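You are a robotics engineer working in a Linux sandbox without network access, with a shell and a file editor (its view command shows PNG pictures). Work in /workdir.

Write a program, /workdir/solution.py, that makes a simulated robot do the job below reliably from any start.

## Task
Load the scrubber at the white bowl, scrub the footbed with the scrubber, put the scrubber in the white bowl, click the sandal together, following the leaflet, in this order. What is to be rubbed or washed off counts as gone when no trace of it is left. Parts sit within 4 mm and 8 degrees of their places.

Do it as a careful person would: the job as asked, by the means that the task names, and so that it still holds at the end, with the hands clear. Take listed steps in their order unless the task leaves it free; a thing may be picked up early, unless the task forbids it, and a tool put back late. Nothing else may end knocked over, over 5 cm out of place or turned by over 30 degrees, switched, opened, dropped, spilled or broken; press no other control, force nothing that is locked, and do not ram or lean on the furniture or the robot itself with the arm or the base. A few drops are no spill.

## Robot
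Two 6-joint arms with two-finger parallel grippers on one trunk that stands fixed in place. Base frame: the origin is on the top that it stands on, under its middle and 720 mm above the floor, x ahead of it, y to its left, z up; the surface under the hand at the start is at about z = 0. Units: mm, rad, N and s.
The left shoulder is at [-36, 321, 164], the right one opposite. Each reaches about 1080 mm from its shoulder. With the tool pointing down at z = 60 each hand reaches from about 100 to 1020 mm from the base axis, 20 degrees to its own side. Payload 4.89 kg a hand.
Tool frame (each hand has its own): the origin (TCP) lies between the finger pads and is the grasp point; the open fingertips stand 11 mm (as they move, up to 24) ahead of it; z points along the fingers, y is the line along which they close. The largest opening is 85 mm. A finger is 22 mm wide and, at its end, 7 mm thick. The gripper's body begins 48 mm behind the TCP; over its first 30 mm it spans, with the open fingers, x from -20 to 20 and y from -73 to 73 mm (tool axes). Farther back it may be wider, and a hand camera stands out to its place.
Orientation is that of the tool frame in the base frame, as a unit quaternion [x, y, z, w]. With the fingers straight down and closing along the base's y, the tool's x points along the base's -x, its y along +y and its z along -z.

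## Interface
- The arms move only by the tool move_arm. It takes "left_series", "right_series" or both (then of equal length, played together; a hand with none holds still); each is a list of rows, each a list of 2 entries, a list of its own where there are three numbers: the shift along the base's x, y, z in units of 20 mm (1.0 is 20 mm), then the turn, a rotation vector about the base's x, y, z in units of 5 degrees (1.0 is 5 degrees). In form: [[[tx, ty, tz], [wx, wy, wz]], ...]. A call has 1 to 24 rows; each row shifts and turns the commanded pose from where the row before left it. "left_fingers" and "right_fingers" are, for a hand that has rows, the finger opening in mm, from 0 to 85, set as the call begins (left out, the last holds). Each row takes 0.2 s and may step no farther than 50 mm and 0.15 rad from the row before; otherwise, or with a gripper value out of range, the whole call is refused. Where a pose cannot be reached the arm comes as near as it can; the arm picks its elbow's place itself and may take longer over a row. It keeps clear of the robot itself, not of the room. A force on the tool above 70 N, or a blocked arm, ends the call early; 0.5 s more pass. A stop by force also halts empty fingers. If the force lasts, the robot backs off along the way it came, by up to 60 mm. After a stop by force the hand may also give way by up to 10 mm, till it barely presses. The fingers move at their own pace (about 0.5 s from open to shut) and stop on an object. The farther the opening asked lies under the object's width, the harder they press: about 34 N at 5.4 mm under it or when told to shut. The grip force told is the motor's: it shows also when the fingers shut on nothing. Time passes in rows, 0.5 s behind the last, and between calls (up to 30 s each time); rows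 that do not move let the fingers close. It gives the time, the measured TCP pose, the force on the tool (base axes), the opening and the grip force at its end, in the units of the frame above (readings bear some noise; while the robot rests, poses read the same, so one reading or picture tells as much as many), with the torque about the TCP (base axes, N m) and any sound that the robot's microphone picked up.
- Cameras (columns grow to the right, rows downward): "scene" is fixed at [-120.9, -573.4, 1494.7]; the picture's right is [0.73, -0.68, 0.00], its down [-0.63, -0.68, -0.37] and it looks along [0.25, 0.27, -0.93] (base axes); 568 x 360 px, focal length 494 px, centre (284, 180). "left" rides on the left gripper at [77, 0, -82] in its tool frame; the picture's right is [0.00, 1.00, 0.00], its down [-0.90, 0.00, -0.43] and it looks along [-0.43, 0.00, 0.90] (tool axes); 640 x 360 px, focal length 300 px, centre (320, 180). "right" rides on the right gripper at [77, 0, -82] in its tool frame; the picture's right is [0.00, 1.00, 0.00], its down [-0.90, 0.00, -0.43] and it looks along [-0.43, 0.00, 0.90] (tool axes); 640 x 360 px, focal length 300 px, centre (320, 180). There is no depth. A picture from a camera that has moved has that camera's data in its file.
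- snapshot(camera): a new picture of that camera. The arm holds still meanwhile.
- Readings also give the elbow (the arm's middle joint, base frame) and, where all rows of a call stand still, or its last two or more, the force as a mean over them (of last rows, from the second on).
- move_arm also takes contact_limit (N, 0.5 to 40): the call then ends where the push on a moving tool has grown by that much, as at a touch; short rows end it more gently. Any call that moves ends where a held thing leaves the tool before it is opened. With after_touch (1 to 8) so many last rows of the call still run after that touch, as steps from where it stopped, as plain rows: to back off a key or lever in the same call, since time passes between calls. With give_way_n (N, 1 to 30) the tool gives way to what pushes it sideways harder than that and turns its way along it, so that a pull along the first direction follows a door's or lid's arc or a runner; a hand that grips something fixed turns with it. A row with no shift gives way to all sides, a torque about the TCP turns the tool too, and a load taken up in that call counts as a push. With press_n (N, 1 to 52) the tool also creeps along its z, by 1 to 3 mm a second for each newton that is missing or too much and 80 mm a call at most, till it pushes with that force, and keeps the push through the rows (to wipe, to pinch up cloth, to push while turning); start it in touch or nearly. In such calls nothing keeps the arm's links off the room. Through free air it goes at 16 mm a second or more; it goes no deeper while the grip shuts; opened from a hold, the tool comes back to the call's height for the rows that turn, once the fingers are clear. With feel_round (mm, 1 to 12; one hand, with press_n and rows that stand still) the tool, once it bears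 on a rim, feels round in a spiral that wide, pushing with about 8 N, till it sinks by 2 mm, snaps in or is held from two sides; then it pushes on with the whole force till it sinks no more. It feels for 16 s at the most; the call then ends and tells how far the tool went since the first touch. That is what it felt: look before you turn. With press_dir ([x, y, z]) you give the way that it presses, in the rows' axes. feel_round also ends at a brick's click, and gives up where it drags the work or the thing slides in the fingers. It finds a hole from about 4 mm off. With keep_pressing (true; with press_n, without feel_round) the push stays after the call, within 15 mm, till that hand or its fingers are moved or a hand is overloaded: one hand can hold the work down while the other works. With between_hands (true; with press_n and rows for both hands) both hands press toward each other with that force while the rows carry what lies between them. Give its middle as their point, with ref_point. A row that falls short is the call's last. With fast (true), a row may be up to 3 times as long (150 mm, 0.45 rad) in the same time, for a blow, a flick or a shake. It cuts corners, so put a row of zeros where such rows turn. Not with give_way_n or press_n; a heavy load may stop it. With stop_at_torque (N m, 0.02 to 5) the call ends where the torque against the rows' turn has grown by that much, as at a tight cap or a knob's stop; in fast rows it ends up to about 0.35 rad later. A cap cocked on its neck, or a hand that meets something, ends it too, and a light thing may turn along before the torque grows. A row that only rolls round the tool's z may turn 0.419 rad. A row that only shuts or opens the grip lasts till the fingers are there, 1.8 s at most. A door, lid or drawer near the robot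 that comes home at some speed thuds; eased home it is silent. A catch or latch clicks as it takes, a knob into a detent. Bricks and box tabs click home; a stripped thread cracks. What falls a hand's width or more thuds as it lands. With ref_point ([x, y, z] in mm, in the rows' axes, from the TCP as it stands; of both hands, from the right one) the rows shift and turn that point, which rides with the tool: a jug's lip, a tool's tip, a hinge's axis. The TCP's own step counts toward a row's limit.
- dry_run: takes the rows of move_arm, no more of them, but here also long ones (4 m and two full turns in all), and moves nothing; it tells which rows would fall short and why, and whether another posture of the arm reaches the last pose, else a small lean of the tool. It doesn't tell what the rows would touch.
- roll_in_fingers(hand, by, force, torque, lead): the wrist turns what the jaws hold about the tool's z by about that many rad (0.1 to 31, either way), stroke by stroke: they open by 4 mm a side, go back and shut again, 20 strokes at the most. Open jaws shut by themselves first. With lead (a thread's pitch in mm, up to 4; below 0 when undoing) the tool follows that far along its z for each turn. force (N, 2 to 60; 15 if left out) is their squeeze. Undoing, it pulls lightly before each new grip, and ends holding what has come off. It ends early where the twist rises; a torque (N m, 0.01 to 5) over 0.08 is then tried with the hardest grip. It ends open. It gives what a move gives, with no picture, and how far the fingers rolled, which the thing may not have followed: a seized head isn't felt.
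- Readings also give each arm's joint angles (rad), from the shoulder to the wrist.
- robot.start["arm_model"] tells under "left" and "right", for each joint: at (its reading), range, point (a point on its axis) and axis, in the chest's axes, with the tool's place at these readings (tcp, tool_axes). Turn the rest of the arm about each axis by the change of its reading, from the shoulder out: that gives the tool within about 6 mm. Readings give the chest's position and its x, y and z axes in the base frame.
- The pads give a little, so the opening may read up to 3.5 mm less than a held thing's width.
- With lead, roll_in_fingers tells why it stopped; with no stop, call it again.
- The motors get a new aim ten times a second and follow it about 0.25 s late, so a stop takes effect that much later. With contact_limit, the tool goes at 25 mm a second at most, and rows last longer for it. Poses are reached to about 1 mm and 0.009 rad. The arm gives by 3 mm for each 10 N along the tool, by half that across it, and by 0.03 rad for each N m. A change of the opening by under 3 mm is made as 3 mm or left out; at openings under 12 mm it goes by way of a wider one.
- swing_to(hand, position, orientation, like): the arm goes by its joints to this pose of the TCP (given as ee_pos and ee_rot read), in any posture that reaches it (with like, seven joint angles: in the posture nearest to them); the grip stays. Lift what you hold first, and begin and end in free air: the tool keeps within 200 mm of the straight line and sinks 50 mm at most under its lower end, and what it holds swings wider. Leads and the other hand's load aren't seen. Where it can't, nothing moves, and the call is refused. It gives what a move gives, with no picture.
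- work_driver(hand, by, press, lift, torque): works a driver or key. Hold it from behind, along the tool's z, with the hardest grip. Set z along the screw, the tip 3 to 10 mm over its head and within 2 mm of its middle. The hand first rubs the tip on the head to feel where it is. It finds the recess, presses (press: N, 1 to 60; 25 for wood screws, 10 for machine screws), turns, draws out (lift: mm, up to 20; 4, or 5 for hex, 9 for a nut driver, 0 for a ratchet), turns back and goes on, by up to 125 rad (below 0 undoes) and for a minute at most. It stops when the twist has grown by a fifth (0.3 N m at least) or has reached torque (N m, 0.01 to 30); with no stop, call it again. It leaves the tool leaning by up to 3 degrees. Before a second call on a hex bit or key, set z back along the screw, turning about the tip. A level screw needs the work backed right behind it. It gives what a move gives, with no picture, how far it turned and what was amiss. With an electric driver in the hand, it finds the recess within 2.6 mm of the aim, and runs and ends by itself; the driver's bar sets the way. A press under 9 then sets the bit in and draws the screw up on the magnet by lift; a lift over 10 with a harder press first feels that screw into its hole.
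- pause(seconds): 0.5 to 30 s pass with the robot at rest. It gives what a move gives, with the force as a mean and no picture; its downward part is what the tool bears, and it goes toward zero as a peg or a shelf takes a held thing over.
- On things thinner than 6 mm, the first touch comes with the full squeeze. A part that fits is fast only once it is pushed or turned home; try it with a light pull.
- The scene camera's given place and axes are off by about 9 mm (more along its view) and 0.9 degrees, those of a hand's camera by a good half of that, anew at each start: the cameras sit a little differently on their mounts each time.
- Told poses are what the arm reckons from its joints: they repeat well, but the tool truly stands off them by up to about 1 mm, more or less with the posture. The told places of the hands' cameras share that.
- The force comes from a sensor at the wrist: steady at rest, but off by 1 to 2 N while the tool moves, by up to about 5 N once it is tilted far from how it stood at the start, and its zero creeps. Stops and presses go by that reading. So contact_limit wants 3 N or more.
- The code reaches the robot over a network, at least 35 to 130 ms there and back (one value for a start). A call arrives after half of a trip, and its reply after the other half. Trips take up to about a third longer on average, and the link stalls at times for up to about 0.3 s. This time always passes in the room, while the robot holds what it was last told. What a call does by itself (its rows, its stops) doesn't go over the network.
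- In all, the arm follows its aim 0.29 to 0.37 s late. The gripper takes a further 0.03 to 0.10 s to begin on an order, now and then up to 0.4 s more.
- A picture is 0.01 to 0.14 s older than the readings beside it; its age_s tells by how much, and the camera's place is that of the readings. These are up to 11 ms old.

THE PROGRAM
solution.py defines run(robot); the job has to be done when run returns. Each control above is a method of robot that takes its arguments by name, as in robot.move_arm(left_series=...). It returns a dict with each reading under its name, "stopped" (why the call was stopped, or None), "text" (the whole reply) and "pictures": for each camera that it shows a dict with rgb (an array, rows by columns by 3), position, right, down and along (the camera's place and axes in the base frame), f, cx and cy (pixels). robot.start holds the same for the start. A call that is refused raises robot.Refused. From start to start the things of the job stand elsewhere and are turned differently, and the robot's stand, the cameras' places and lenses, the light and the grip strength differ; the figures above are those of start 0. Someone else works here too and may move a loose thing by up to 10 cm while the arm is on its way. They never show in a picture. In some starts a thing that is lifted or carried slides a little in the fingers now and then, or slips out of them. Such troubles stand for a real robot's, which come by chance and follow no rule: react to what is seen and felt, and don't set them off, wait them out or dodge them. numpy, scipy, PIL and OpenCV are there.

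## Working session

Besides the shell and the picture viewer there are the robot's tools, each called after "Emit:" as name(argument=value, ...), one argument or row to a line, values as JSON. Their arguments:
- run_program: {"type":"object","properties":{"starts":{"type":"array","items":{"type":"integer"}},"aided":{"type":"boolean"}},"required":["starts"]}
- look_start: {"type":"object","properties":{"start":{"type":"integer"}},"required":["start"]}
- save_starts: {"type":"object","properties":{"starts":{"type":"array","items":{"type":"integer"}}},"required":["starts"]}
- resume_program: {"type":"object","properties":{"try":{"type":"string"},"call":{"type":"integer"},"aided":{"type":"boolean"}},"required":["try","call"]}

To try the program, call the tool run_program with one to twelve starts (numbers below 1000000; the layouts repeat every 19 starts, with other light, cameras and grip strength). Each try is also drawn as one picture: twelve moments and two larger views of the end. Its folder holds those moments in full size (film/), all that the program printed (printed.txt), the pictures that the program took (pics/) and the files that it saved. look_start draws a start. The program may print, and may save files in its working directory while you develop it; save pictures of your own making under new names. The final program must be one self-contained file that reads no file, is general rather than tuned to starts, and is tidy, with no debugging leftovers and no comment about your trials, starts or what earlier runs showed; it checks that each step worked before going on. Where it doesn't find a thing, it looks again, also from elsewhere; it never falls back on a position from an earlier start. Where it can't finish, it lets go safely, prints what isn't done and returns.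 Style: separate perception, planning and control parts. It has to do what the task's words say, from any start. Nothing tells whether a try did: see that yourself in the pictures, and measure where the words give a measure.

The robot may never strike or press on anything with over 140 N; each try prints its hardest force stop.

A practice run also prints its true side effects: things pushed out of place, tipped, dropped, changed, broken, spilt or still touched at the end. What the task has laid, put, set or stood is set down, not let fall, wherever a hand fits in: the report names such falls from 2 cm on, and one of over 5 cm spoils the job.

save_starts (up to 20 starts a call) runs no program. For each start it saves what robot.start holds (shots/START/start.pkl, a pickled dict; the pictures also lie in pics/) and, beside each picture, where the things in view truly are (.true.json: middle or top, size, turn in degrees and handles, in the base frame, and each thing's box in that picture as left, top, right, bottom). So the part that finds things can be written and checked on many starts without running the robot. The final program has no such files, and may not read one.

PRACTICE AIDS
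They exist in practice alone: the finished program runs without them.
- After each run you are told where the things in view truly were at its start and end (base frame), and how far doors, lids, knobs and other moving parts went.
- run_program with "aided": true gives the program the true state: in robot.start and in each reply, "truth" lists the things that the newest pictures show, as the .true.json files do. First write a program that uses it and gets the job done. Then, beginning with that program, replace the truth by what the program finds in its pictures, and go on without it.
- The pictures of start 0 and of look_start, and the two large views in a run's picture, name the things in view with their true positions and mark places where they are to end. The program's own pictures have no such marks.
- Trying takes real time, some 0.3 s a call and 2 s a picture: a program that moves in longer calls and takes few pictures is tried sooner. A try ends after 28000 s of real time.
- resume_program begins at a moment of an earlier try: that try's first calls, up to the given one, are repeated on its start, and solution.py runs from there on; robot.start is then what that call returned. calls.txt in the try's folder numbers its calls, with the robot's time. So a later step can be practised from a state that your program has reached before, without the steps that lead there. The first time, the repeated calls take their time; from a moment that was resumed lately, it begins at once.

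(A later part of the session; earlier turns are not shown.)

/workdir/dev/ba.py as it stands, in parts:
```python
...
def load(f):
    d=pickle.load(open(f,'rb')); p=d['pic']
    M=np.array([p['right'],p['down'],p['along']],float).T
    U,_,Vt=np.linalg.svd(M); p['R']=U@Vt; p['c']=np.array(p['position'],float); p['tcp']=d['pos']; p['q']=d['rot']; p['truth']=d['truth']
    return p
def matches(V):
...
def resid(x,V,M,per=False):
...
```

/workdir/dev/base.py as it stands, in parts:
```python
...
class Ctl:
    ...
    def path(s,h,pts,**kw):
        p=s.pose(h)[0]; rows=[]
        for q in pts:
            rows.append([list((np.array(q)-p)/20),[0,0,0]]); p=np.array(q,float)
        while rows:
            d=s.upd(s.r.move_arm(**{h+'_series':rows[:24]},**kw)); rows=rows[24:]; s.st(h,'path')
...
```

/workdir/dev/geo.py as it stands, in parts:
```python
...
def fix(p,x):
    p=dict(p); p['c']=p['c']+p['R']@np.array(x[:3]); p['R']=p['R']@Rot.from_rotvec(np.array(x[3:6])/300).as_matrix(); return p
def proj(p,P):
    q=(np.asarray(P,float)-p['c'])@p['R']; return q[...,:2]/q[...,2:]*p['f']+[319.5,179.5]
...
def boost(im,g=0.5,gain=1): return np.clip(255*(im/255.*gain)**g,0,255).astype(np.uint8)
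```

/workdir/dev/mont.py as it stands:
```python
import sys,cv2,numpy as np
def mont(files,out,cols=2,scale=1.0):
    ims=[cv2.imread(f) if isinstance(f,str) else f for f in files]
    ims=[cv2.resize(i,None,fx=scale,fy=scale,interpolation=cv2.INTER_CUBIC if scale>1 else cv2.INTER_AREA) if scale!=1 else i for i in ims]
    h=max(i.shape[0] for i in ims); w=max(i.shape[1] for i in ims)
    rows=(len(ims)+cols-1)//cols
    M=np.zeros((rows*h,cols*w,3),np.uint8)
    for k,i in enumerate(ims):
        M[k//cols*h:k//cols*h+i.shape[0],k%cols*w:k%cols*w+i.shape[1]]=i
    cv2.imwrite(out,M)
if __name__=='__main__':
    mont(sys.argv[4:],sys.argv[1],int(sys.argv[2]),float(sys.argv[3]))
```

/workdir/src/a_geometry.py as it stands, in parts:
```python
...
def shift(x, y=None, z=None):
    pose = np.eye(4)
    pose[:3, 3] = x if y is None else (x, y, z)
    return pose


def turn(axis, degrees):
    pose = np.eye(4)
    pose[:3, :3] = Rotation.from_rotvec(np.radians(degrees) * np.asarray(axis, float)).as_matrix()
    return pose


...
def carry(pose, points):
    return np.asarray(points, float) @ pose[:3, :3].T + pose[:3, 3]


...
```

Emit:
run_program(
  starts=[1,2,3,4,5,6,7,8,9],
  aided=true,
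)

```text
start 1: the program ran to its end; ended at 71 s after 57 calls; force stops 0; side effects: none; picture: runs/012_start1/film.png
truly, at the start (base frame, mm): scrubber middle [245.0, 77.0, 43.0], turned -86.0 degrees; white bowl middle [325.0, 222.0, 30.0], turned -36.0 degrees; footbed middle [255.0, -406.0, 22.0], turned -86.0 degrees; black sandal sole middle [239.0, -96.0, 15.0], turned 89.0 degrees; blue heel pad middle [434.0, -541.0, 13.0], turned 108.0 degrees; orange arch pad middle [344.0, -513.0, 14.0], turned -19.0 degrees; green ball pad middle [433.0, -423.0, 14.0], turned -36.0 degrees; wide strap middle [415.0, -290.0, 29.0], turned -49.0 degrees; narrow strap middle [375.0, -352.0, 33.0], turned -86.0 degrees; silver buckle middle [342.0, -419.0, 13.0], turned -86.0 degrees; white wipe middle [475.0, -141.0, 30.0], its own corners [[470.0, -63.0, 26.0], [408.0, -205.0, 2.0], [522.0, -229.0, 0.0], [494.0, -69.0, 24.0]], 58% lying open; yellow tape roll middle [480.0, -98.0, 15.0], turned -50.0 degrees; yellow hand brush middle [520.0, 12.0, 12.0], turned -73.0 degrees; pale blue toothbrush middle [415.0, 41.0, 7.0], turned 95.0 degrees; steel pump dish middle [630.0, 192.0, 95.0], slid to -0.0 (shut 0.0, open 6.0); black left sandal middle [642.0, -68.0, 40.0], turned 45.0 degrees
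truly, at the end (base frame, mm): scrubber middle [245.0, 77.0, 43.0], turned -86.0 degrees; white bowl middle [325.0, 222.0, 30.0], turned -36.0 degrees; footbed middle [255.0, -406.0, 22.0], turned -86.0 degrees; bowl top [325.0, 222.0, 5.0], turned -36.0 degrees; black sandal sole middle [239.0, -96.0, 15.0], turned 89.0 degrees; blue heel pad middle [434.0, -541.0, 13.0], turned 108.0 degrees; orange arch pad middle [344.0, -513.0, 14.0], turned -19.0 degrees; green ball pad middle [433.0, -423.0, 14.0], turned -36.0 degrees; wide strap middle [415.0, -290.0, 29.0], turned -49.0 degrees; narrow strap middle [375.0, -352.0, 33.0], turned -86.0 degrees; silver buckle middle [342.0, -419.0, 13.0], turned -86.0 degrees; sandal board middle [323.0, -400.0, 11.0], turned -86.0 degrees; white wipe middle [475.0, -141.0, 30.0], its own corners [[470.0, -63.0, 26.0], [408.0, -205.0, 2.0], [522.0, -229.0, 0.0], [494.0, -69.0, 24.0]], 58% lying open; yellow tape roll middle [480.0, -98.0, 15.0], turned -50.0 degrees; sandal leaflet middle [590.0, -440.0, 120.0], turned -90.0 degrees; cream brush cup middle [310.0, -620.0, 48.0], turned -90.0 degrees
truly, parts that move: steel pump dish slides from 0 (shut) to 6 (open) mm: -0 at the start, -0 to -0 on the way, -0 at the end

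start 2: the program ran to its end; ended at 74 s after 57 calls; force stops 0; side effects: none; picture: runs/012_start2/film.png
truly, at the start (base frame, mm): white bowl middle [351.0, 257.0, 30.0], turned -89.0 degrees; footbed middle [249.0, -358.0, 22.0], turned -91.0 degrees; black sandal sole middle [269.0, -110.0, 15.0], turned -4.0 degrees; blue heel pad middle [419.0, -454.0, 14.0], turned -162.0 degrees; orange arch pad middle [417.0, -509.0, 12.0], turned -3.0 degrees; green ball pad middle [401.0, -394.0, 14.0], turned -91.0 degrees; wide strap middle [399.0, -256.0, 29.0], turned -62.0 degrees; narrow strap middle [372.0, -314.0, 33.0], turned -91.0 degrees; silver buckle middle [334.0, -378.0, 13.0], turned -91.0 degrees; horsehair polish brush middle [300.0, -880.0, 19.0], turned -78.0 degrees; white wipe middle [475.0, -91.0, 30.0], its own corners [[470.0, -13.0, 26.0], [408.0, -155.0, 2.0], [522.0, -179.0, 0.0], [494.0, -19.0, 24.0]], 58% lying open; steel dish for used swabs middle [300.0, -700.0, 9.0], turned -2.0 degrees; stain remover spray trigger middle [620.0, -841.0, 180.0], turned to -0.0 degrees (shut 0.0, open 20.0); yellow tape roll middle [480.0, -48.0, 15.0], turned -50.0 degrees; nail brush middle [450.0, -750.0, 17.0], turned -20.0 degrees; cream brush cup middle [310.0, -570.0, 48.0], turned -90.0 degrees
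truly, at the end (base frame, mm): scrubber middle [255.0, 155.0, 43.0], turned -87.0 degrees; white bowl middle [351.0, 257.0, 30.0], turned -89.0 degrees; footbed middle [249.0, -358.0, 22.0], turned -91.0 degrees; bowl top [351.0, 257.0, 5.0], turned -89.0 degrees; black sandal sole middle [269.0, -110.0, 15.0], turned -4.0 degrees; blue heel pad middle [419.0, -454.0, 14.0], turned -162.0 degrees; orange arch pad middle [417.0, -509.0, 12.0], turned -3.0 degrees; green ball pad middle [401.0, -394.0, 14.0], turned -91.0 degrees; wide strap middle [399.0, -256.0, 29.0], turned -62.0 degrees; narrow strap middle [372.0, -314.0, 33.0], turned -91.0 degrees; silver buckle middle [334.0, -378.0, 13.0], turned -91.0 degrees; sandal board middle [317.0, -358.0, 11.0], turned -91.0 degrees; white wipe middle [475.0, -91.0, 30.0], its own corners [[470.0, -13.0, 26.0], [408.0, -155.0, 2.0], [522.0, -179.0, 0.0], [494.0, -19.0, 24.0]], 58% lying open; sandal leaflet middle [590.0, -390.0, 120.0], turned -90.0 degrees; yellow tape roll middle [480.0, -48.0, 15.0], turned -50.0 degrees; cream brush cup middle [310.0, -570.0, 48.0], turned -90.0 degrees
truly, parts that move: stain remover spray trigger turns from 0 (shut) to 20 (open) degrees: -0 at the start, -0 to -0 on the way, -0 at the end; steel pump dish slides from 0 (shut) to 6 (open) mm: -0 at the start, -0 to -0 on the way, -0 at the end

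start 3: the program ran to its end; ended at 59 s after 44 calls; force stops 0; side effects: none; picture: runs/012_start3/film.png
truly, at the start (base frame, mm): scrubber middle [237.0, 172.0, 43.0], turned -71.0 degrees; footbed middle [267.0, -356.0, 22.0], turned -90.0 degrees; black sandal sole middle [221.0, -54.0, 15.0], turned -41.0 degrees; blue heel pad middle [422.0, -465.0, 14.0], turned -90.0 degrees; orange arch pad middle [359.0, -503.0, 13.0], turned -6.0 degrees; green ball pad middle [420.0, -390.0, 14.0], turned -90.0 degrees; wide strap middle [390.0, -235.0, 42.0], turned -90.0 degrees; narrow strap middle [390.0, -310.0, 33.0], turned -90.0 degrees; silver buckle middle [355.0, -422.0, 13.0], turned -49.0 degrees; green screw cap middle [620.0, -610.0, 165.0], turned -90.0 degrees; sandal leaflet middle [590.0, -390.0, 120.0], turned -90.0 degrees; cream brush cup middle [310.0, -570.0, 48.0], turned -90.0 degrees; shoe soap bottle middle [620.0, -610.0, 85.0], turned -90.0 degrees; sponge middle [450.0, -610.0, 16.0]; blue screw cap middle [630.0, -720.0, 145.0], turned -90.0 degrees; white wipe middle [475.0, -91.0, 30.0], its own corners [[470.0, -13.0, 26.0], [408.0, -155.0, 2.0], [522.0, -179.0, 0.0], [494.0, -19.0, 24.0]], 58% lying open
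truly, at the end (base frame, mm): scrubber middle [237.0, 172.0, 43.0], turned -71.0 degrees; white bowl middle [309.0, 303.0, 30.0], turned -98.0 degrees; footbed middle [267.0, -356.0, 22.0], turned -90.0 degrees; bowl top [309.0, 303.0, 5.0], turned -98.0 degrees; black sandal sole middle [221.0, -54.0, 15.0], turned -41.0 degrees; blue heel pad middle [422.0, -465.0, 14.0], turned -90.0 degrees; orange arch pad middle [359.0, -503.0, 13.0], turned -6.0 degrees; green ball pad middle [420.0, -390.0, 14.0], turned -90.0 degrees; wide strap middle [390.0, -235.0, 42.0], turned -90.0 degrees; narrow strap middle [390.0, -310.0, 33.0], turned -90.0 degrees; silver buckle middle [355.0, -422.0, 13.0], turned -49.0 degrees; sandal board middle [335.0, -355.0, 11.0], turned -90.0 degrees; white wipe middle [475.0, -91.0, 30.0], its own corners [[470.0, -13.0, 26.0], [408.0, -155.0, 2.0], [522.0, -179.0, 0.0], [494.0, -19.0, 24.0]], 58% lying open; sandal leaflet middle [590.0, -390.0, 120.0], turned -90.0 degrees; yellow tape roll middle [480.0, -48.0, 15.0], turned -50.0 degrees; cream brush cup middle [310.0, -570.0, 48.0], turned -90.0 degrees
truly, parts that move: steel pump dish slides from 0 (shut) to 6 (open) mm: -0 at the start, -0 to -0 on the way, -0 at the end

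start 4: the program ran to its end; ended at 91 s after 70 calls; force stops 0; side effects: none; picture: runs/012_start4/film.png
truly, at the start (base frame, mm): scrubber middle [239.0, 168.0, 43.0], turned -79.0 degrees; white bowl middle [357.0, 308.0, 30.0], turned 16.0 degrees; footbed middle [231.0, -344.0, 22.0], turned -98.0 degrees; bowl top [357.0, 308.0, 5.0], turned 16.0 degrees; black sandal sole middle [222.0, -37.0, 15.0], turned 79.0 degrees; blue heel pad middle [369.0, -475.0, 14.0], turned -98.0 degrees; orange arch pad middle [300.0, -480.0, 14.0], turned 32.0 degrees; green ball pad middle [378.0, -400.0, 14.0], turned -98.0 degrees; wide strap middle [370.0, -243.0, 42.0], turned -98.0 degrees; narrow strap middle [360.0, -317.0, 33.0], turned -98.0 degrees; silver buckle middle [319.0, -403.0, 13.0], turned 74.0 degrees; green screw cap middle [620.0, -610.0, 165.0], turned -90.0 degrees; blue screw cap middle [630.0, -720.0, 145.0], turned -90.0 degrees; shoe soap bottle middle [620.0, -610.0, 85.0], turned -90.0 degrees; stain remover spray trigger middle [620.0, -841.0, 180.0], turned to -0.0 degrees (shut 0.0, open 20.0); alcohol refill bottle middle [630.0, -720.0, 75.0], turned -90.0 degrees
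truly, at the end (base frame, mm): scrubber middle [239.0, 168.0, 43.0], turned -79.0 degrees; white bowl middle [357.0, 308.0, 30.0], turned 16.0 degrees; footbed middle [231.0, -344.0, 22.0], turned -98.0 degrees; bowl top [357.0, 308.0, 5.0], turned 16.0 degrees; black sandal sole middle [222.0, -37.0, 15.0], turned 79.0 degrees; blue heel pad middle [369.0, -475.0, 14.0], turned -98.0 degrees; orange arch pad middle [300.0, -480.0, 14.0], turned 32.0 degrees; green ball pad middle [378.0, -400.0, 14.0], turned -98.0 degrees; wide strap middle [370.0, -243.0, 42.0], turned -98.0 degrees; narrow strap middle [360.0, -317.0, 33.0], turned -98.0 degrees; silver buckle middle [319.0, -403.0, 13.0], turned 74.0 degrees; sandal board middle [299.0, -354.0, 11.0], turned -98.0 degrees; white wipe middle [475.0, -91.0, 30.0], its own corners [[470.0, -13.0, 26.0], [408.0, -155.0, 2.0], [522.0, -179.0, 0.0], [494.0, -19.0, 24.0]], 58% lying open; sandal leaflet middle [590.0, -390.0, 120.0], turned -90.0 degrees; yellow tape roll middle [480.0, -48.0, 15.0], turned -50.0 degrees; cream brush cup middle [310.0, -570.0, 48.0], turned -90.0 degrees
truly, parts that move: stain remover spray trigger turns from 0 (shut) to 20 (open) degrees: -0 at the start, -0 to -0 on the way, -0 at the end; steel pump dish slides from 0 (shut) to 6 (open) mm: -0 at the start, -0 to -0 on the way, -0 at the end

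start 5: the program ran to its end; ended at 92 s after 70 calls; force stops 0; side effects: none; picture: runs/012_start5/film.png
truly, at the start (base frame, mm): scrubber middle [252.0, 115.0, 43.0], turned -60.0 degrees; white bowl middle [351.0, 268.0, 30.0], turned 108.0 degrees; footbed middle [245.0, -362.0, 22.0], turned -87.0 degrees; bowl top [351.0, 268.0, 5.0], turned 108.0 degrees; black sandal sole middle [248.0, -42.0, 15.0], turned -18.0 degrees; blue heel pad middle [443.0, -468.0, 13.0], turned 151.0 degrees; orange arch pad middle [343.0, -485.0, 14.0], turned -33.0 degrees; green ball pad middle [464.0, -377.0, 6.0], turned 162.0 degrees; wide strap middle [362.0, -236.0, 42.0], turned -87.0 degrees; narrow strap middle [366.0, -311.0, 33.0], turned -87.0 degrees; silver buckle middle [331.0, -377.0, 13.0], turned -87.0 degrees; sandal leaflet middle [590.0, -390.0, 120.0], turned -90.0 degrees; cream brush cup middle [310.0, -570.0, 48.0], turned -90.0 degrees; sponge middle [450.0, -610.0, 16.0]; sandal board middle [313.0, -358.0, 11.0], turned -87.0 degrees; shoe soap bottle middle [620.0, -610.0, 85.0], turned -90.0 degrees
truly, at the end (base frame, mm): scrubber middle [252.0, 115.0, 43.0], turned -60.0 degrees; white bowl middle [351.0, 268.0, 30.0], turned 108.0 degrees; footbed middle [245.0, -362.0, 22.0], turned -87.0 degrees; bowl top [351.0, 268.0, 5.0], turned 108.0 degrees; black sandal sole middle [248.0, -42.0, 15.0], turned -18.0 degrees; blue heel pad middle [443.0, -468.0, 13.0], turned 151.0 degrees; orange arch pad middle [343.0, -485.0, 14.0], turned -33.0 degrees; green ball pad middle [464.0, -377.0, 6.0], turned 162.0 degrees; wide strap middle [362.0, -236.0, 42.0], turned -87.0 degrees; narrow strap middle [366.0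, -311.0, 33.0], turned -87.0 degrees; silver buckle middle [331.0, -377.0, 13.0], turned -87.0 degrees; sandal board middle [313.0, -358.0, 11.0], turned -87.0 degrees; white wipe middle [475.0, -91.0, 30.0], its own corners [[470.0, -13.0, 26.0], [408.0, -155.0, 2.0], [522.0, -179.0, 0.0], [494.0, -19.0, 24.0]], 58% lying open; sandal leaflet middle [590.0, -390.0, 120.0], turned -90.0 degrees; yellow tape roll middle [480.0, -48.0, 15.0], turned -50.0 degrees; cream brush cup middle [310.0, -570.0, 48.0], turned -90.0 degrees
truly, parts that move: steel pump dish slides from 0 (shut) to 6 (open) mm: -0 at the start, -0 to -0 on the way, -0 at the end

start 6: the program ran to its end; ended at 76 s after 57 calls; force stops 0; side effects: none; picture: runs/012_start6/film.png
truly, at the start (base frame, mm): scrubber middle [237.0, 141.0, 43.0], turned -92.0 degrees; white bowl middle [286.0, 261.0, 30.0], turned 48.0 degrees; footbed middle [267.0, -356.0, 22.0], turned -90.0 degrees; bowl top [286.0, 261.0, 5.0], turned 48.0 degrees; black sandal sole middle [295.0, -46.0, 15.0], turned -90.0 degrees; blue heel pad middle [464.0, -467.0, 11.0], turned 90.0 degrees; orange arch pad middle [367.0, -473.0, 14.0], turned -147.0 degrees; green ball pad middle [452.0, -396.0, 14.0], turned 161.0 degrees; wide strap middle [436.0, -229.0, 28.0], turned -71.0 degrees; narrow strap middle [390.0, -310.0, 33.0], turned -90.0 degrees; silver buckle middle [348.0, -405.0, 13.0], turned -138.0 degrees; green screw cap middle [620.0, -610.0, 165.0], turned -90.0 degrees; blue screw cap middle [630.0, -720.0, 145.0], turned -90.0 degrees; shoe soap bottle middle [620.0, -610.0, 85.0], turned -90.0 degrees; sandal leaflet middle [590.0, -390.0, 120.0], turned -90.0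 degrees; stain remover spray trigger middle [620.0, -841.0, 180.0], turned to -0.0 degrees (shut 0.0, open 20.0)
truly, at the end (base frame, mm): scrubber middle [237.0, 141.0, 43.0], turned -92.0 degrees; white bowl middle [286.0, 261.0, 30.0], turned 48.0 degrees; footbed middle [267.0, -356.0, 22.0], turned -90.0 degrees; bowl top [286.0, 261.0, 5.0], turned 48.0 degrees; black sandal sole middle [295.0, -46.0, 15.0], turned -90.0 degrees; blue heel pad middle [464.0, -467.0, 11.0], turned 90.0 degrees; orange arch pad middle [367.0, -473.0, 14.0], turned -147.0 degrees; green ball pad middle [452.0, -396.0, 14.0], turned 161.0 degrees; wide strap middle [436.0, -229.0, 28.0], turned -71.0 degrees; narrow strap middle [390.0, -310.0, 33.0], turned -90.0 degrees; silver buckle middle [348.0, -405.0, 13.0], turned -138.0 degrees; sandal board middle [335.0, -355.0, 11.0], turned -90.0 degrees; white wipe middle [475.0, -91.0, 30.0], its own corners [[470.0, -13.0, 26.0], [408.0, -155.0, 2.0], [522.0, -179.0, 0.0], [494.0, -19.0, 24.0]], 58% lying open; sandal leaflet middle [590.0, -390.0, 120.0], turned -90.0 degrees; yellow tape roll middle [480.0, -48.0, 15.0], turned -50.0 degrees; cream brush cup middle [310.0, -570.0, 48.0], turned -90.0 degrees
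truly, parts that move: stain remover spray trigger turns from 0 (shut) to 20 (open) degrees: -0 at the start, -0 to -0 on the way, -0 at the end; steel pump dish slides from 0 (shut) to 6 (open) mm: -0 at the start, -0 to -0 on the way, -0 at the end

start 7: the program ran to its end; ended at 91 s after 70 calls; force stops 0; side effects: none; picture: runs/012_start7/film.png
truly, at the start (base frame, mm): scrubber middle [246.0, 158.0, 43.0], turned -67.0 degrees; white bowl middle [345.0, 284.0, 30.0], turned 106.0 degrees; footbed middle [229.0, -369.0, 22.0], turned -89.0 degrees; bowl top [345.0, 284.0, 5.0], turned 106.0 degrees; black sandal sole middle [307.0, -61.0, 15.0], turned -86.0 degrees; blue heel pad middle [386.0, -475.0, 14.0], turned -89.0 degrees; orange arch pad middle [319.0, -461.0, 14.0], turned -89.0 degrees; green ball pad middle [382.0, -400.0, 14.0], turned -89.0 degrees; wide strap middle [350.0, -270.0, 29.0], turned 78.0 degrees; narrow strap middle [351.0, -321.0, 33.0], turned -89.0 degrees; silver buckle middle [314.0, -386.0, 13.0], turned -89.0 degrees; white wipe middle [475.0, -91.0, 30.0], its own corners [[470.0, -13.0, 26.0], [408.0, -155.0, 2.0], [522.0, -179.0, 0.0], [494.0, -19.0, 24.0]], 58% lying open; yellow tape roll middle [480.0, -48.0, 15.0], turned -50.0 degrees; black left sandal middle [642.0, -18.0, 40.0], turned 45.0 degrees; yellow hand brush middle [520.0, 62.0, 12.0], turned -73.0 degrees; horsehair polish brush middle [300.0, -880.0, 19.0], turned -78.0 degrees
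truly, at the end (base frame, mm): scrubber middle [246.0, 158.0, 43.0], turned -67.0 degrees; white bowl middle [345.0, 284.0, 30.0], turned 106.0 degrees; footbed middle [229.0, -369.0, 22.0], turned -89.0 degrees; bowl top [345.0, 284.0, 5.0], turned 106.0 degrees; black sandal sole middle [307.0, -61.0, 15.0], turned -86.0 degrees; blue heel pad middle [386.0, -475.0, 14.0], turned -89.0 degrees; orange arch pad middle [319.0, -461.0, 14.0], turned -89.0 degrees; green ball pad middle [382.0, -400.0, 14.0], turned -89.0 degrees; wide strap middle [350.0, -270.0, 29.0], turned 78.0 degrees; narrow strap middle [351.0, -321.0, 33.0], turned -89.0 degrees; silver buckle middle [314.0, -386.0, 13.0], turned -89.0 degrees; sandal board middle [297.0, -367.0, 11.0], turned -89.0 degrees; white wipe middle [475.0, -91.0, 30.0], its own corners [[470.0, -13.0, 26.0], [408.0, -155.0, 2.0], [522.0, -179.0, 0.0], [494.0, -19.0, 24.0]], 58% lying open; sandal leaflet middle [590.0, -390.0, 120.0], turned -90.0 degrees; yellow tape roll middle [480.0, -48.0, 15.0], turned -50.0 degrees; cream brush cup middle [310.0, -570.0, 48.0], turned -90.0 degrees
truly, parts that move: steel pump dish slides from 0 (shut) to 6 (open) mm: -0 at the start, -0 to -0 on the way, -0 at the end

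start 8: the program ran to its end; ended at 54 s after 44 calls; force stops 0; side effects: none; picture: runs/012_start8/film.png
truly, at the start (base frame, mm): scrubber middle [242.0, 155.0, 43.0], turned -89.0 degrees; white bowl middle [355.0, 314.0, 30.0], turned -91.0 degrees; footbed middle [279.0, -344.0, 22.0], turned -89.0 degrees; bowl top [355.0, 314.0, 5.0], turned -91.0 degrees; black sandal sole middle [261.0, -103.0, 15.0], turned 0.0 degrees; blue heel pad middle [465.0, -456.0, 14.0], turned -88.0 degrees; orange arch pad middle [370.0, -437.0, 14.0], turned -89.0 degrees; green ball pad middle [451.0, -367.0, 14.0], turned -172.0 degrees; wide strap middle [400.0, -221.0, 42.0], turned -89.0 degrees; narrow strap middle [401.0, -296.0, 33.0], turned -89.0 degrees; silver buckle middle [365.0, -362.0, 13.0], turned -89.0 degrees; green screw cap middle [620.0, -610.0, 165.0], turned -90.0 degrees; blue screw cap middle [630.0, -720.0, 145.0], turned -90.0 degrees; stain remover spray trigger middle [620.0, -841.0, 180.0], turned to -0.0 degrees (shut 0.0, open 20.0); shoe soap bottle middle [620.0, -610.0, 85.0], turned -90.0 degrees; white wipe middle [475.0, -91.0, 30.0], its own corners [[470.0, -13.0, 26.0], [408.0, -155.0, 2.0], [522.0, -179.0, 0.0], [494.0, -19.0, 24.0]], 58% lying open
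truly, at the end (base frame, mm): scrubber middle [242.0, 155.0, 43.0], turned -89.0 degrees; white bowl middle [355.0, 314.0, 30.0], turned -91.0 degrees; footbed middle [279.0, -344.0, 22.0], turned -89.0 degrees; bowl top [355.0, 314.0, 5.0], turned -91.0 degrees; black sandal sole middle [261.0, -103.0, 15.0], turned 0.0 degrees; blue heel pad middle [465.0, -456.0, 14.0], turned -88.0 degrees; orange arch pad middle [370.0, -437.0, 14.0], turned -89.0 degrees; green ball pad middle [451.0, -367.0, 14.0], turned -172.0 degrees; wide strap middle [400.0, -221.0, 42.0], turned -89.0 degrees; narrow strap middle [401.0, -296.0, 33.0], turned -89.0 degrees; silver buckle middle [365.0, -362.0, 13.0], turned -89.0 degrees; sandal board middle [347.0, -342.0, 11.0], turned -89.0 degrees; white wipe middle [475.0, -91.0, 30.0], its own corners [[470.0, -13.0, 26.0], [408.0, -155.0, 2.0], [522.0, -179.0, 0.0], [494.0, -19.0, 24.0]], 58% lying open; sandal leaflet middle [590.0, -390.0, 120.0], turned -90.0 degrees; yellow tape roll middle [480.0, -48.0, 15.0], turned -50.0 degrees; cream brush cup middle [310.0, -570.0, 48.0], turned -90.0 degrees
truly, parts that move: stain remover spray trigger turns from 0 (shut) to 20 (open) degrees: -0 at the start, -0 to -0 on the way, -0 at the end; steel pump dish slides from 0 (shut) to 6 (open) mm: -0 at the start, -0 to -0 on the way, -0 at the end

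start 9: the program ran to its end; ended at 57 s after 44 calls; force stops 0; side effects: none; picture: runs/012_start9/film.png
truly, at the start (base frame, mm): scrubber middle [247.0, 142.0, 43.0], turned -92.0 degrees; white bowl middle [252.0, 289.0, 30.0], turned -171.0 degrees; footbed middle [267.0, -356.0, 22.0], turned -90.0 degrees; black sandal sole middle [216.0, -106.0, 15.0], turned 9.0 degrees; blue heel pad middle [433.0, -511.0, 11.0], turned 47.0 degrees; orange arch pad middle [355.0, -479.0, 14.0], turned 170.0 degrees; green ball pad middle [420.0, -390.0, 14.0], turned -90.0 degrees; wide strap middle [390.0, -235.0, 42.0], turned -90.0 degrees; narrow strap middle [390.0, -310.0, 33.0], turned -90.0 degrees; silver buckle middle [353.0, -420.0, 13.0], turned -16.0 degrees; white wipe middle [475.0, -91.0, 30.0], its own corners [[470.0, -13.0, 26.0], [408.0, -155.0, 2.0], [522.0, -179.0, 0.0], [494.0, -19.0, 24.0]], 58% lying open; yellow tape roll middle [480.0, -48.0, 15.0], turned -50.0 degrees; horsehair polish brush middle [300.0, -880.0, 19.0], turned -78.0 degrees; yellow hand brush middle [520.0, 62.0, 12.0], turned -73.0 degrees; steel dish for used swabs middle [300.0, -700.0, 9.0], turned -2.0 degrees; black left sandal middle [642.0, -18.0, 40.0], turned 45.0 degrees
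truly, at the end (base frame, mm): scrubber middle [247.0, 142.0, 43.0], turned -92.0 degrees; white bowl middle [252.0, 289.0, 30.0], turned -171.0 degrees; footbed middle [267.0, -356.0, 22.0], turned -90.0 degrees; bowl top [252.0, 289.0, 5.0], turned -171.0 degrees; black sandal sole middle [216.0, -106.0, 15.0], turned 9.0 degrees; blue heel pad middle [433.0, -511.0, 11.0], turned 47.0 degrees; orange arch pad middle [355.0, -479.0, 14.0], turned 170.0 degrees; green ball pad middle [420.0, -390.0, 14.0], turned -90.0 degrees; wide strap middle [390.0, -235.0, 42.0], turned -90.0 degrees; narrow strap middle [390.0, -310.0, 33.0], turned -90.0 degrees; silver buckle middle [353.0, -420.0, 13.0], turned -16.0 degrees; sandal board middle [335.0, -355.0, 11.0], turned -90.0 degrees; white wipe middle [475.0, -91.0, 30.0], its own corners [[470.0, -13.0, 26.0], [408.0, -155.0, 2.0], [522.0, -179.0, 0.0], [494.0, -19.0, 24.0]], 58% lying open; sandal leaflet middle [590.0, -390.0, 120.0], turned -90.0 degrees; yellow tape roll middle [480.0, -48.0, 15.0], turned -50.0 degrees; cream brush cup middle [310.0, -570.0, 48.0], turned -90.0 degrees
truly, parts that move: steel pump dish slides from 0 (shut) to 6 (open) mm: -0 at the start, -0 to -0 on the way, -0 at the end
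```

```bash
cd /workdir; python -c "
import pickle,sys,cv2
sys.path.insert(0,'dev'); sys.path.insert(0,'src')
from mont import mont
import geo
ims=[]
for s,tag in ((2,'wide strap'),(7,'wide strap'),(4,'wide strap'),(5,'narrow strap')):
    V=pickle.load(open(f'runs/012_start{s}/views.pkl','rb'))
    ims+=[geo.boost(v['pic']['rgb'][60:300,170:470,::-1],0.55) for v in V if v['tag']==tag]
mont(ims,'v/a.png',3,1.7)
"
```

```text
(no output)
```

View /workdir/v/a.png

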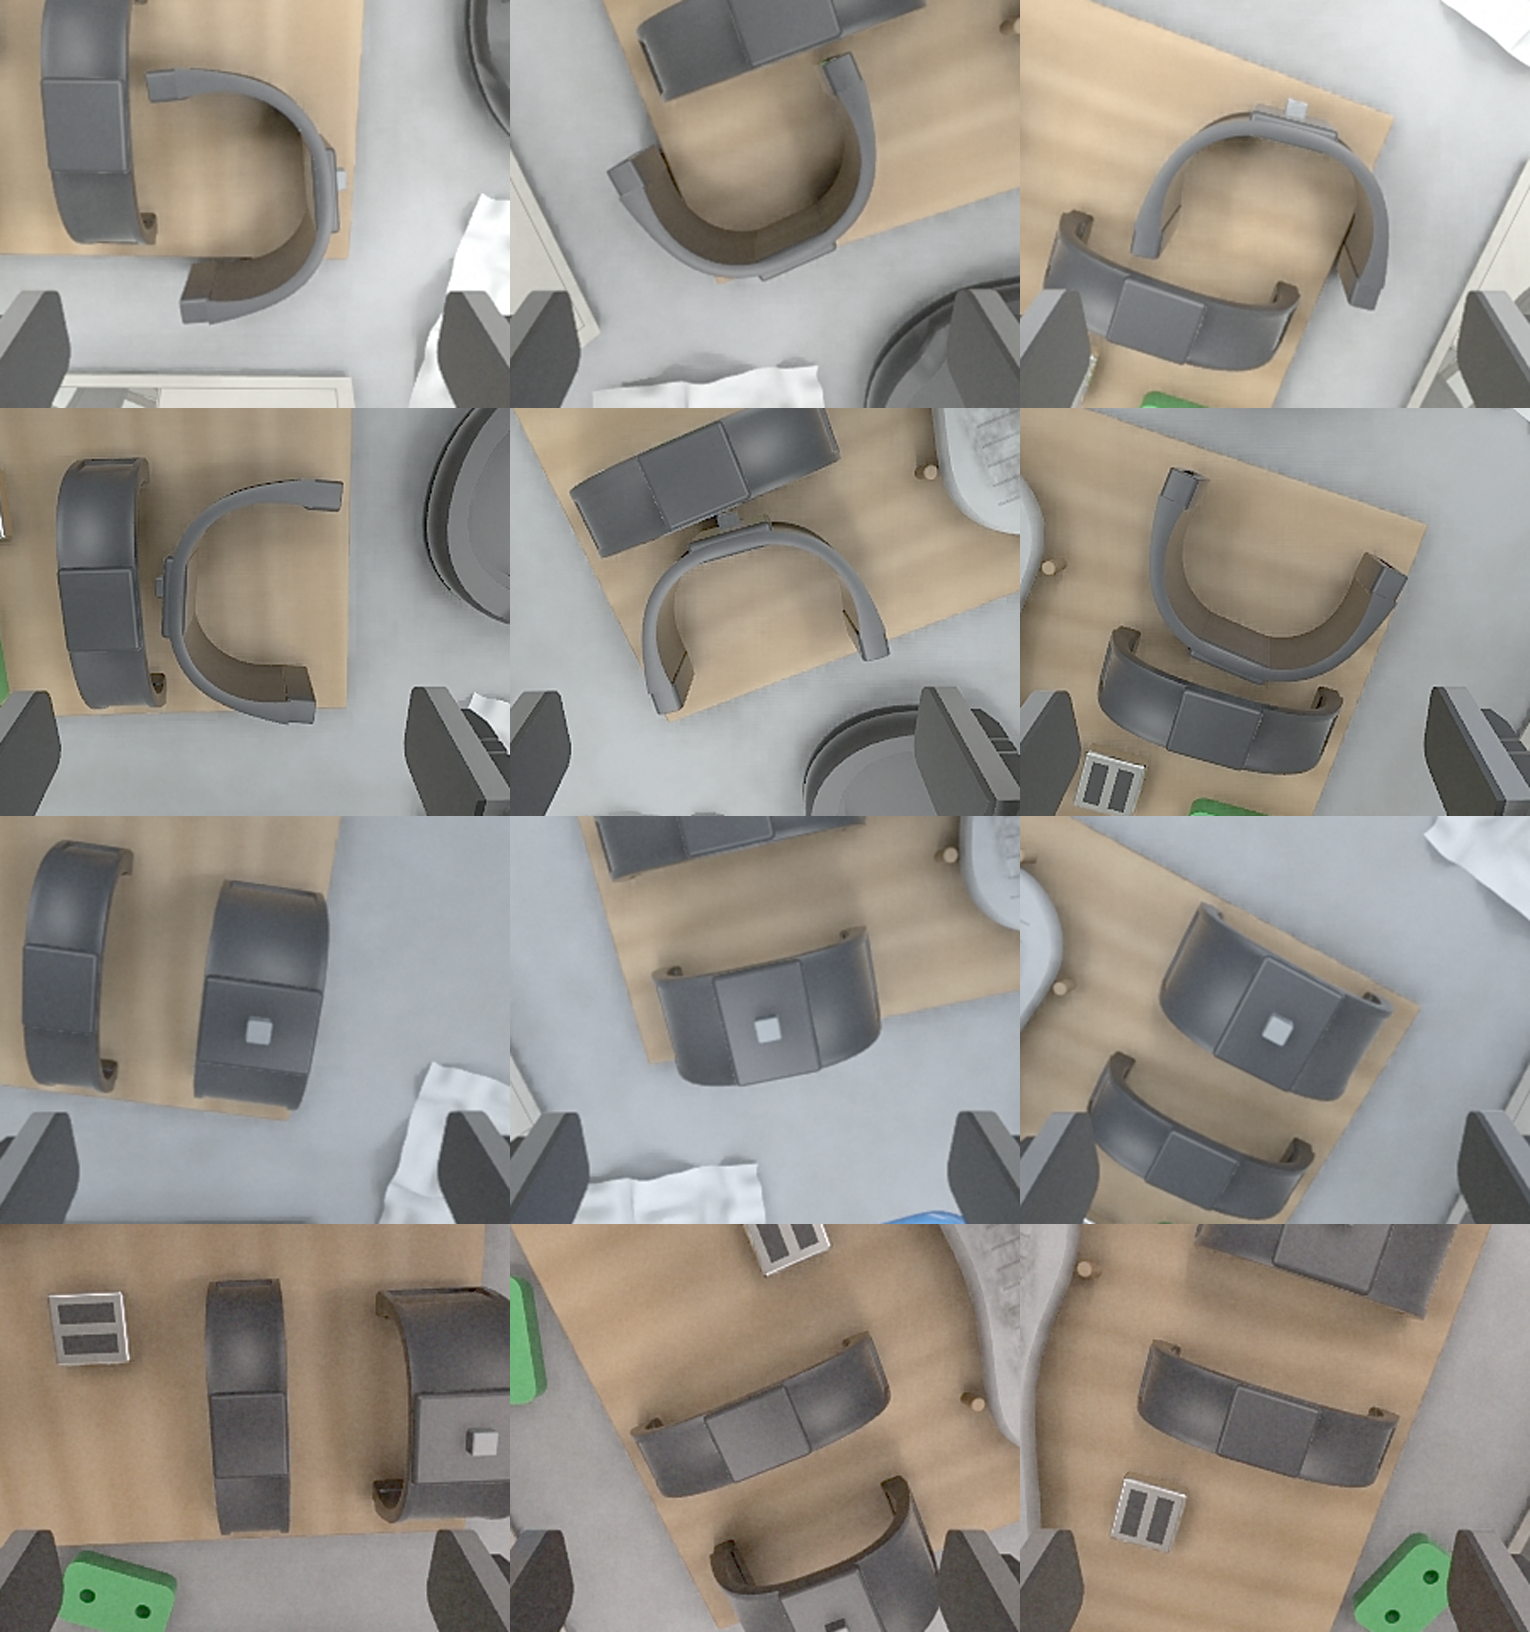

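```bash
cd /workdir; cat > dev/t2.py <<'E'
import pickle,sys,cv2,glob
sys.path.insert(0,'dev'); sys.path.insert(0,'src')
from mont import mont
from a_geometry import *
import ba,geo
def mk(v):
    p=dict(v['pic']); M=np.array([p['right'],p['down'],p['along']],float).T
    U,_,Vt=np.linalg.svd(M); p['R']=U@Vt; p['c']=np.array(p['position'],float); return p
CAL={}
for s in range(10):
    V=pickle.load(open(glob.glob(f'runs/01[12]_start{s}/views.pkl')[0],'rb'))
    for h in ('right','left'):
        P=[mk(v) for v in V if v['hand']==h and v['tag']=='survey']
        M=ba.matches(P); m=M[np.abs(ba.resid(np.zeros(10),P,M))<15]
        r=least_squares(lambda y:ba.resid(np.r_[y,0,0,0,0],P,m),np.zeros(6),loss='cauchy',f_scale=0.5)
        Q=[geo.fix(p,r.x) for p in P]; m=m[np.abs(r.fun)<0.4]
        Xs=np.array([geo.tri([(Q[int(a[0])],a[2:4]),(Q[int(a[1])],a[4:6])])[0] for a in m])
        fb=V[13]['truth']['footbed']; d=(Xs-fb['centre'])@turn(Z,fb['yaw'])[:3,:3]
        on=(abs(d[:,0])<100)&(abs(d[:,1])<22)&(abs(d[:,2]-5)<5)
        g=[np.median(p['rgb'][:200].reshape(-1,3),0) for p in P]
        print(s,h,len(m),r.x.round(1),np.median(np.abs(r.fun)).round(2),'fb z',on.sum(),np.median(Xs[on,2]).round(2),'f',P[0]['f'])
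        CAL[s,h]=r.x
pickle.dump(CAL,open('dev/cal.pkl','wb'))
E
python dev/t2.py
```

```text
0 right 980 [-6.9  0.6  4.4  1.1 -2.   0. ] 0.12 fb z 706 28.89 f 300.1
0 left 625 [-0.1  2.8 -4.3  0.2 -0.7 -1.4] 0.09 fb z 496 28.22 f 300.1
1 right 936 [-3.7  0.5 -1.1 -1.  -0.7 -1.7] 0.13 fb z 493 28.75 f 300.1
1 left 282 [ 0.1 -1.9  9.6  1.2  0.4  0.5] 0.17 fb z 209 27.76 f 300.1
2 right 1105 [ 2.2  3.4  0.8  0.5 -2.6 -0.1] 0.14 fb z 676 29.15 f 300.1
2 left 416 [-4.9 -9.5 17.7  1.7 -2.7  1.2] 0.13 fb z 358 27.47 f 300.1
3 right 1268 [-0.1  1.1 -0.4 -2.2  0.9 -2.5] 0.15 fb z 785 28.72 f 300.1
3 left 624 [ 0.4  6.9 -2.2 -2.3  0.5  1.5] 0.13 fb z 467 28.27 f 300.1
4 right 844 [-0.7  0.8 -2.2 -1.5 -0.2  0.9] 0.13 fb z 398 29.36 f 300.1
4 left 330 [ 3.  -1.9 -3.1  0.1 -0.5  1.2] 0.11 fb z 252 27.98 f 300.1
5 right 599 [ 2.7 -0.5 -0.6 -0.6 -0.5 -0. ] 0.19 fb z 327 28.84 f 300.1
5 left 522 [-2.2  1.8 -7.6 -2.   2.7 -1.4] 0.15 fb z 389 28.43 f 300.1
6 right 1364 [ 4.6  3.8 -0.6  1.1 -1.5 -2.5] 0.12 fb z 923 28.97 f 300.1
6 left 370 [-1.7  6.3  1.1 -0.4 -1.6 -1.7] 0.12 fb z 278 30.12 f 300.1
7 right 503 [ 5.1  4.4 -7.8  1.3  1.4  3.8] 0.15 fb z 236 28.71 f 300.1
7 left 458 [-0.7 -2.4 -2.3  0.5 -0.4 -1.8] 0.11 fb z 322 28.63 f 300.1
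8 right 1091 [  4.3   1.7 -12.9  -1.   -0.9   1.9] 0.11 fb z 757 29.19 f 300.1
8 left 300 [-0.1  1.4  1.3 -1.5  0.8 -1.5] 0.16 fb z 214 28.38 f 300.1
9 right 1416 [-5.1  0.7 -0.1  2.1 -0.5  1. ] 0.13 fb z 962 28.64 f 300.1
9 left 319 [ 4.8  1.   3.8 -1.6 -1.5 -1.1] 0.13 fb z 226 28.34 f 300.1
```

```bash
cd /workdir; cat > dev/t3.py <<'E'
import pickle,sys,cv2,glob
sys.path.insert(0,'dev'); sys.path.insert(0,'src')
from mont import mont
from a_geometry import *
import geo
MOUNT=shift(77,0,-82)@turn(Y,-25.45)@turn(Z,90)
CAL=pickle.load(open('dev/cal.pkl','rb'))
ims=[]
for s,h in ((0,'right'),(2,'left'),(8,'right'),(5,'right')):
    V=pickle.load(open(glob.glob(f'runs/01[12]_start{s}/views.pkl')[0],'rb'))
    W=[v for v in V if v['hand']==h and v['tag']=='survey']
    im=np.percentile([v['pic']['rgb'] for v in W],75,axis=0).astype(np.uint8)[...,::-1]
    p=geo.fix(dict(R=MOUNT[:3,:3],c=MOUNT[:3,3],f=300.1),CAL[s,h])
    im=cv2.resize(geo.boost(im,0.6),None,fx=3,fy=3,interpolation=cv2.INTER_CUBIC)
    for sg in (1,-1):
        for z in (11,-26.5):
            for x in (-11,11):
                for y in (42.6,49.6):
                    q=(geo.proj(p,[x,sg*y,z])+0.5)*3-0.5; cv2.circle(im,tuple(q.round().astype(int)),2,(0,0,255),-1)
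    ims.append(np.hstack([im[600:,240:780],im[600:,1140:1680]])); print([v['opening'] for v in W])
mont(ims,'v/a.png',2,0.85)
E
python dev/t3.py
```

```text
[85.3, 85.3, 85.3, 85.3, 85.3, 85.3, 85.3]
[85.0, 85.0, 85.0, 85.0, 85.0, 85.0, 85.0]
[85.2, 85.2, 85.2, 85.2, 85.2, 85.2, 85.2]
[85.1, 85.1, 85.1, 85.1, 85.1, 85.1, 85.1]
```

View /workdir/v/a.png

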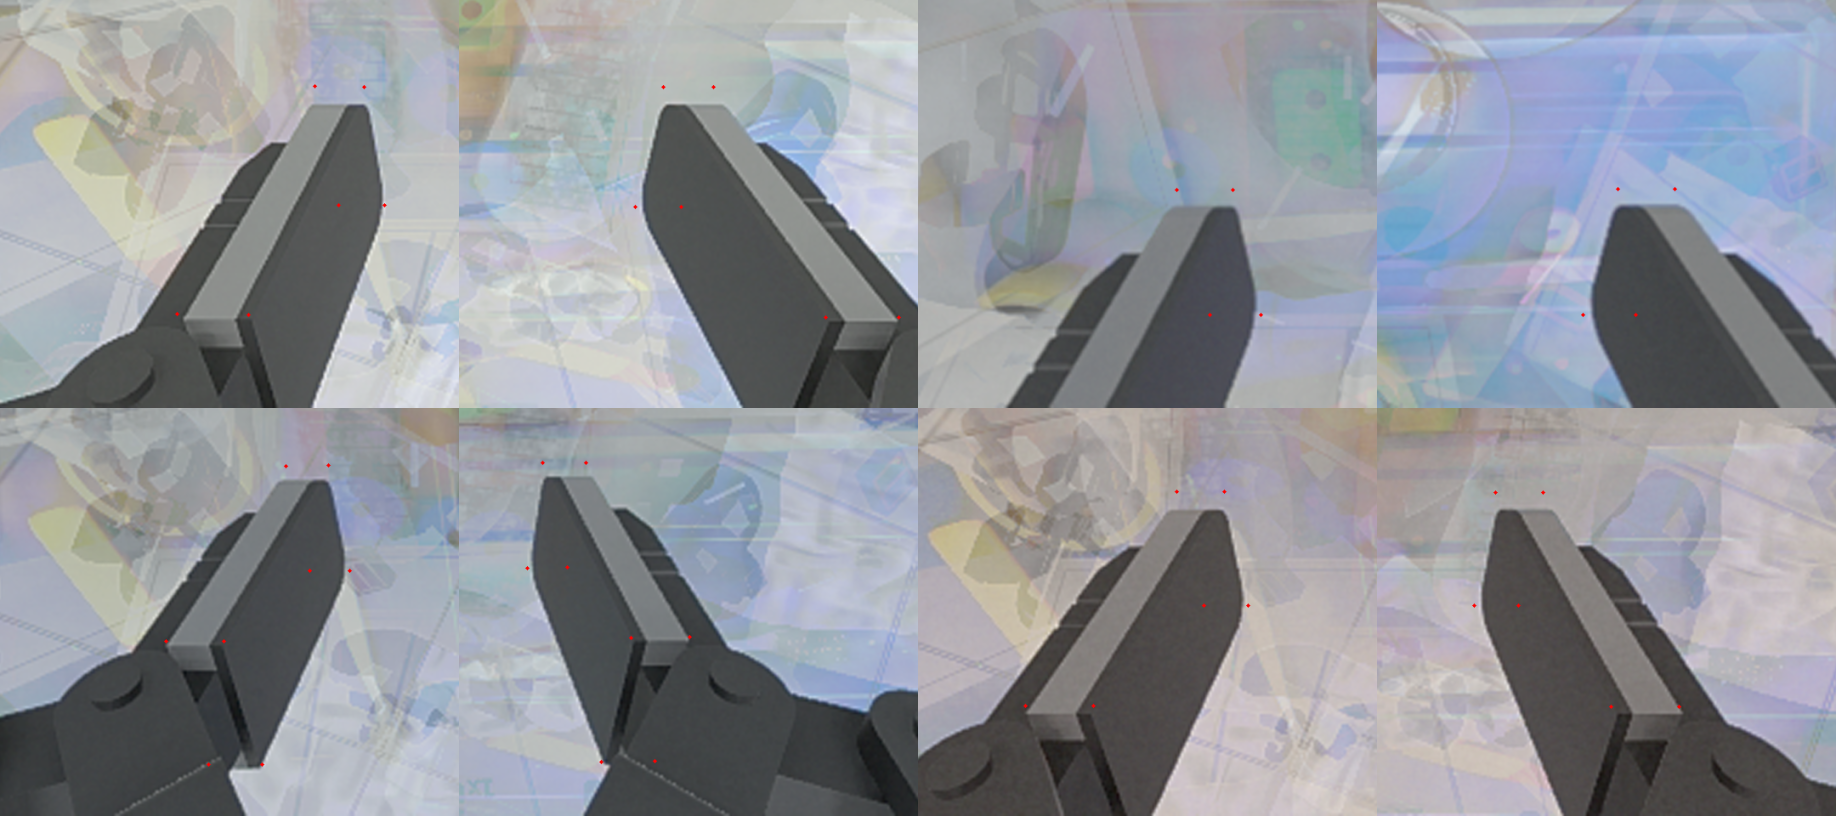

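```bash
cd /workdir; cat > dev/t4.py <<'E'
import pickle,sys,cv2,glob
sys.path.insert(0,'dev'); sys.path.insert(0,'src')
from a_geometry import *
import geo
CAL=pickle.load(open('dev/cal.pkl','rb'))
def mk(v):
    p=dict(v['pic']); M=np.array([p['right'],p['down'],p['along']],float).T
    U,_,Vt=np.linalg.svd(M); p['R']=U@Vt; p['c']=np.array(p['position'],float); return p
def white(rgb):
    px=rgb[::3,::3].reshape(-1,3).astype(float); px=px[(px.min(1)>50)&(px.max(1)<235)]
    w=np.ones(3)
    for tol in (0.3,0.15,0.08):
        q=px/w; k=(q.max(1)-q.min(1))/q.max(1)<tol
        w=np.median(px[k]/px[k].mean(1,keepdims=True),0)
    return w,np.median(px[k].mean(1))
S={}
pts={'footbed':[(55,33,5.5),(-112,0,5.5),(112,3,5.5)],'sandal board':[(0,60,-3),(-100,-20,-3),(100,100,-3)],'black sandal sole':[(20,0,-5),(-50,0,-5),(90,0,-5)],'blue heel pad':[(10,0,6),(-10,0,6)],'green ball pad':[(0,0,6),(10,20,6)],'orange arch pad':[(0,9,6),(0,-9,6)],'narrow strap':[(0,0,24),(0,30,17),(0,-30,17)],'scrubber':[(0,0,42)],'silver buckle':[(0,0,5),(13.5,0,5)]}
for s in range(10):
    V=pickle.load(open(glob.glob(f'runs/01[12]_start{s}/views.pkl')[0],'rb')); tr=V[-1]['truth']
    for h in ('right','left'):
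        W=[v for v in V if v['hand']==h and v['tag']!='gripper']
        ws=[white(v['pic']['rgb']) for v in W]; w=np.median([a for a,b in ws],0); L=np.median([b for a,b in ws])
        tab=[]
        for v in W:
            p=geo.fix(mk(v),CAL[s,h])
            for n,pp in list(pts.items())+[('table',[(190,-200,0),(330,-180,0),(200,90,0)])]:
                if n!='table' and tr[n]['tilt']>5: continue
                T=np.eye(4) if n=='table' else shift(tr[n]['centre'])@turn(Z,tr[n]['yaw'])
                for u,vv in geo.proj(p,carry(T,pp)):
                    if 5<u<635 and 5<vv<195:
                        c=v['pic']['rgb'][int(vv)-1:int(vv)+2,int(u)-1:int(u)+2].reshape(-1,3).mean(0)/w
                        S.setdefault(n,[]).append(np.r_[c.mean()/L,(c[0]-c[2])/(c.sum()+20),(c[1]-(c[0]+c[2])/2)/(c.sum()+20)])
                        if n=='table': tab.append(int(c.mean()))
        print(s,h,w.round(2),int(L),[int(b) for a,b in ws][:7],np.percentile(tab,[20,80]).round())
for n,a in S.items(): print(n,len(a),np.percentile(a,[3,15,50,85,97],axis=0).T.round(2).tolist())
E
python dev/t4.py
```

```text
0 right [0.98 1.02 1.  ] 124 [124, 121, 123, 120, 130, 142, 130] [119. 146.]
0 left [1.03 1.   0.96] 134 [151, 154, 130, 131, 134, 122, 140] [131. 153.]
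1 right [0.99 1.01 1.  ] 125 [121, 117, 127, 122, 122, 139, 132] [ 77. 144.]
1 left [0.96 1.01 1.03] 137 [140, 157, 138, 137, 126, 118, 125] [ 89. 161.]
2 right [0.99 1.01 1.  ] 147 [150, 145, 137, 147, 147, 162, 157] [135. 171.]
2 left [0.97 1.   1.02] 108 [122, 133, 107, 121, 103, 93, 108] [ 90. 111.]
3 right [0.97 1.   1.03] 130 [130, 124, 123, 137, 134, 154, 130] [136. 153.]
3 left [0.94 1.   1.06] 125 [139, 141, 125, 128, 114, 111, 117] [115. 140.]
4 right [0.94 1.   1.06] 118 [119, 113, 117, 110, 108, 123, 127] [107. 125.]
4 left [0.93 1.01 1.07] 127 [143, 141, 128, 127, 114, 114, 123] [104. 126.]
5 right [1.04 0.99 0.97] 112 [112, 110, 109, 110, 114, 116, 113] [105. 122.]
5 left [0.97 1.   1.03] 114 [114, 119, 117, 122, 105, 103, 101] [102. 125.]
6 right [1.   1.01 0.99] 110 [108, 95, 98, 104, 102, 120, 116] [ 97. 110.]
6 left [0.98 1.01 1.02] 114 [114, 134, 117, 118, 108, 91, 101] [101. 119.]
7 right [0.97 1.01 1.02] 122 [133, 120, 114, 119, 126, 141, 128] [ 32. 134.]
7 left [0.97 1.01 1.02] 120 [137, 146, 120, 126, 112, 101, 115] [ 77. 136.]
8 right [0.94 1.01 1.05] 105 [94, 101, 106, 104, 105, 121, 118] [ 99. 120.]
8 left [0.93 1.01 1.07] 109 [125, 141, 117, 109, 107, 92, 96] [105. 128.]
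9 right [0.99 1.01 1.01] 101 [98, 92, 102, 101, 96, 113, 112] [ 99. 115.]
9 left [1.02 1.   0.99] 121 [128, 130, 121, 126, 113, 103, 102] [109. 130.]
footbed 211 [[0.96, 1.06, 1.18, 1.31, 1.39], [-0.01, -0.0, -0.0, 0.0, 0.0], [-0.0, -0.0, -0.0, 0.0, 0.0]]
sandal board 203 [[0.69, 0.76, 0.86, 0.95, 1.01], [-0.37, 0.15, 0.16, 0.17, 0.18], [-0.02, -0.0, 0.0, 0.0, 0.01]]
black sandal sole 161 [[0.28, 0.33, 0.42, 0.56, 0.62], [-0.01, -0.0, 0.0, 0.01, 0.01], [-0.01, -0.01, -0.0, -0.0, 0.0]]
narrow strap 169 [[0.31, 0.36, 0.45, 0.54, 0.62], [-0.02, -0.01, -0.01, -0.0, 0.0], [-0.01, -0.01, -0.0, -0.0, 0.0]]
silver buckle 145 [[0.73, 0.84, 1.06, 1.57, 1.99], [0.01, 0.01, 0.02, 0.03, 0.05], [-0.01, -0.0, 0.0, 0.0, 0.01]]
table 186 [[0.27, 0.85, 0.99, 1.16, 1.22], [-0.01, -0.0, -0.0, 0.0, 0.01], [-0.0, -0.0, -0.0, 0.0, 0.0]]
blue heel pad 38 [[0.8, 0.82, 0.88, 0.96, 0.98], [-0.39, -0.39, -0.37, -0.36, -0.36], [-0.02, -0.02, -0.02, -0.01, -0.01]]
green ball pad 87 [[0.66, 0.71, 0.78, 0.86, 0.9], [-0.05, -0.05, -0.04, -0.04, -0.03], [0.21, 0.23, 0.26, 0.27, 0.27]]
scrubber 31 [[0.89, 0.96, 1.09, 1.16, 1.22], [0.28, 0.31, 0.32, 0.33, 0.33], [-0.2, -0.19, -0.19, -0.18, -0.17]]
orange arch pad 68 [[0.79, 0.87, 0.94, 1.02, 1.11], [0.33, 0.42, 0.45, 0.46, 0.47], [-0.02, -0.01, -0.01, -0.0, 0.0]]
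```

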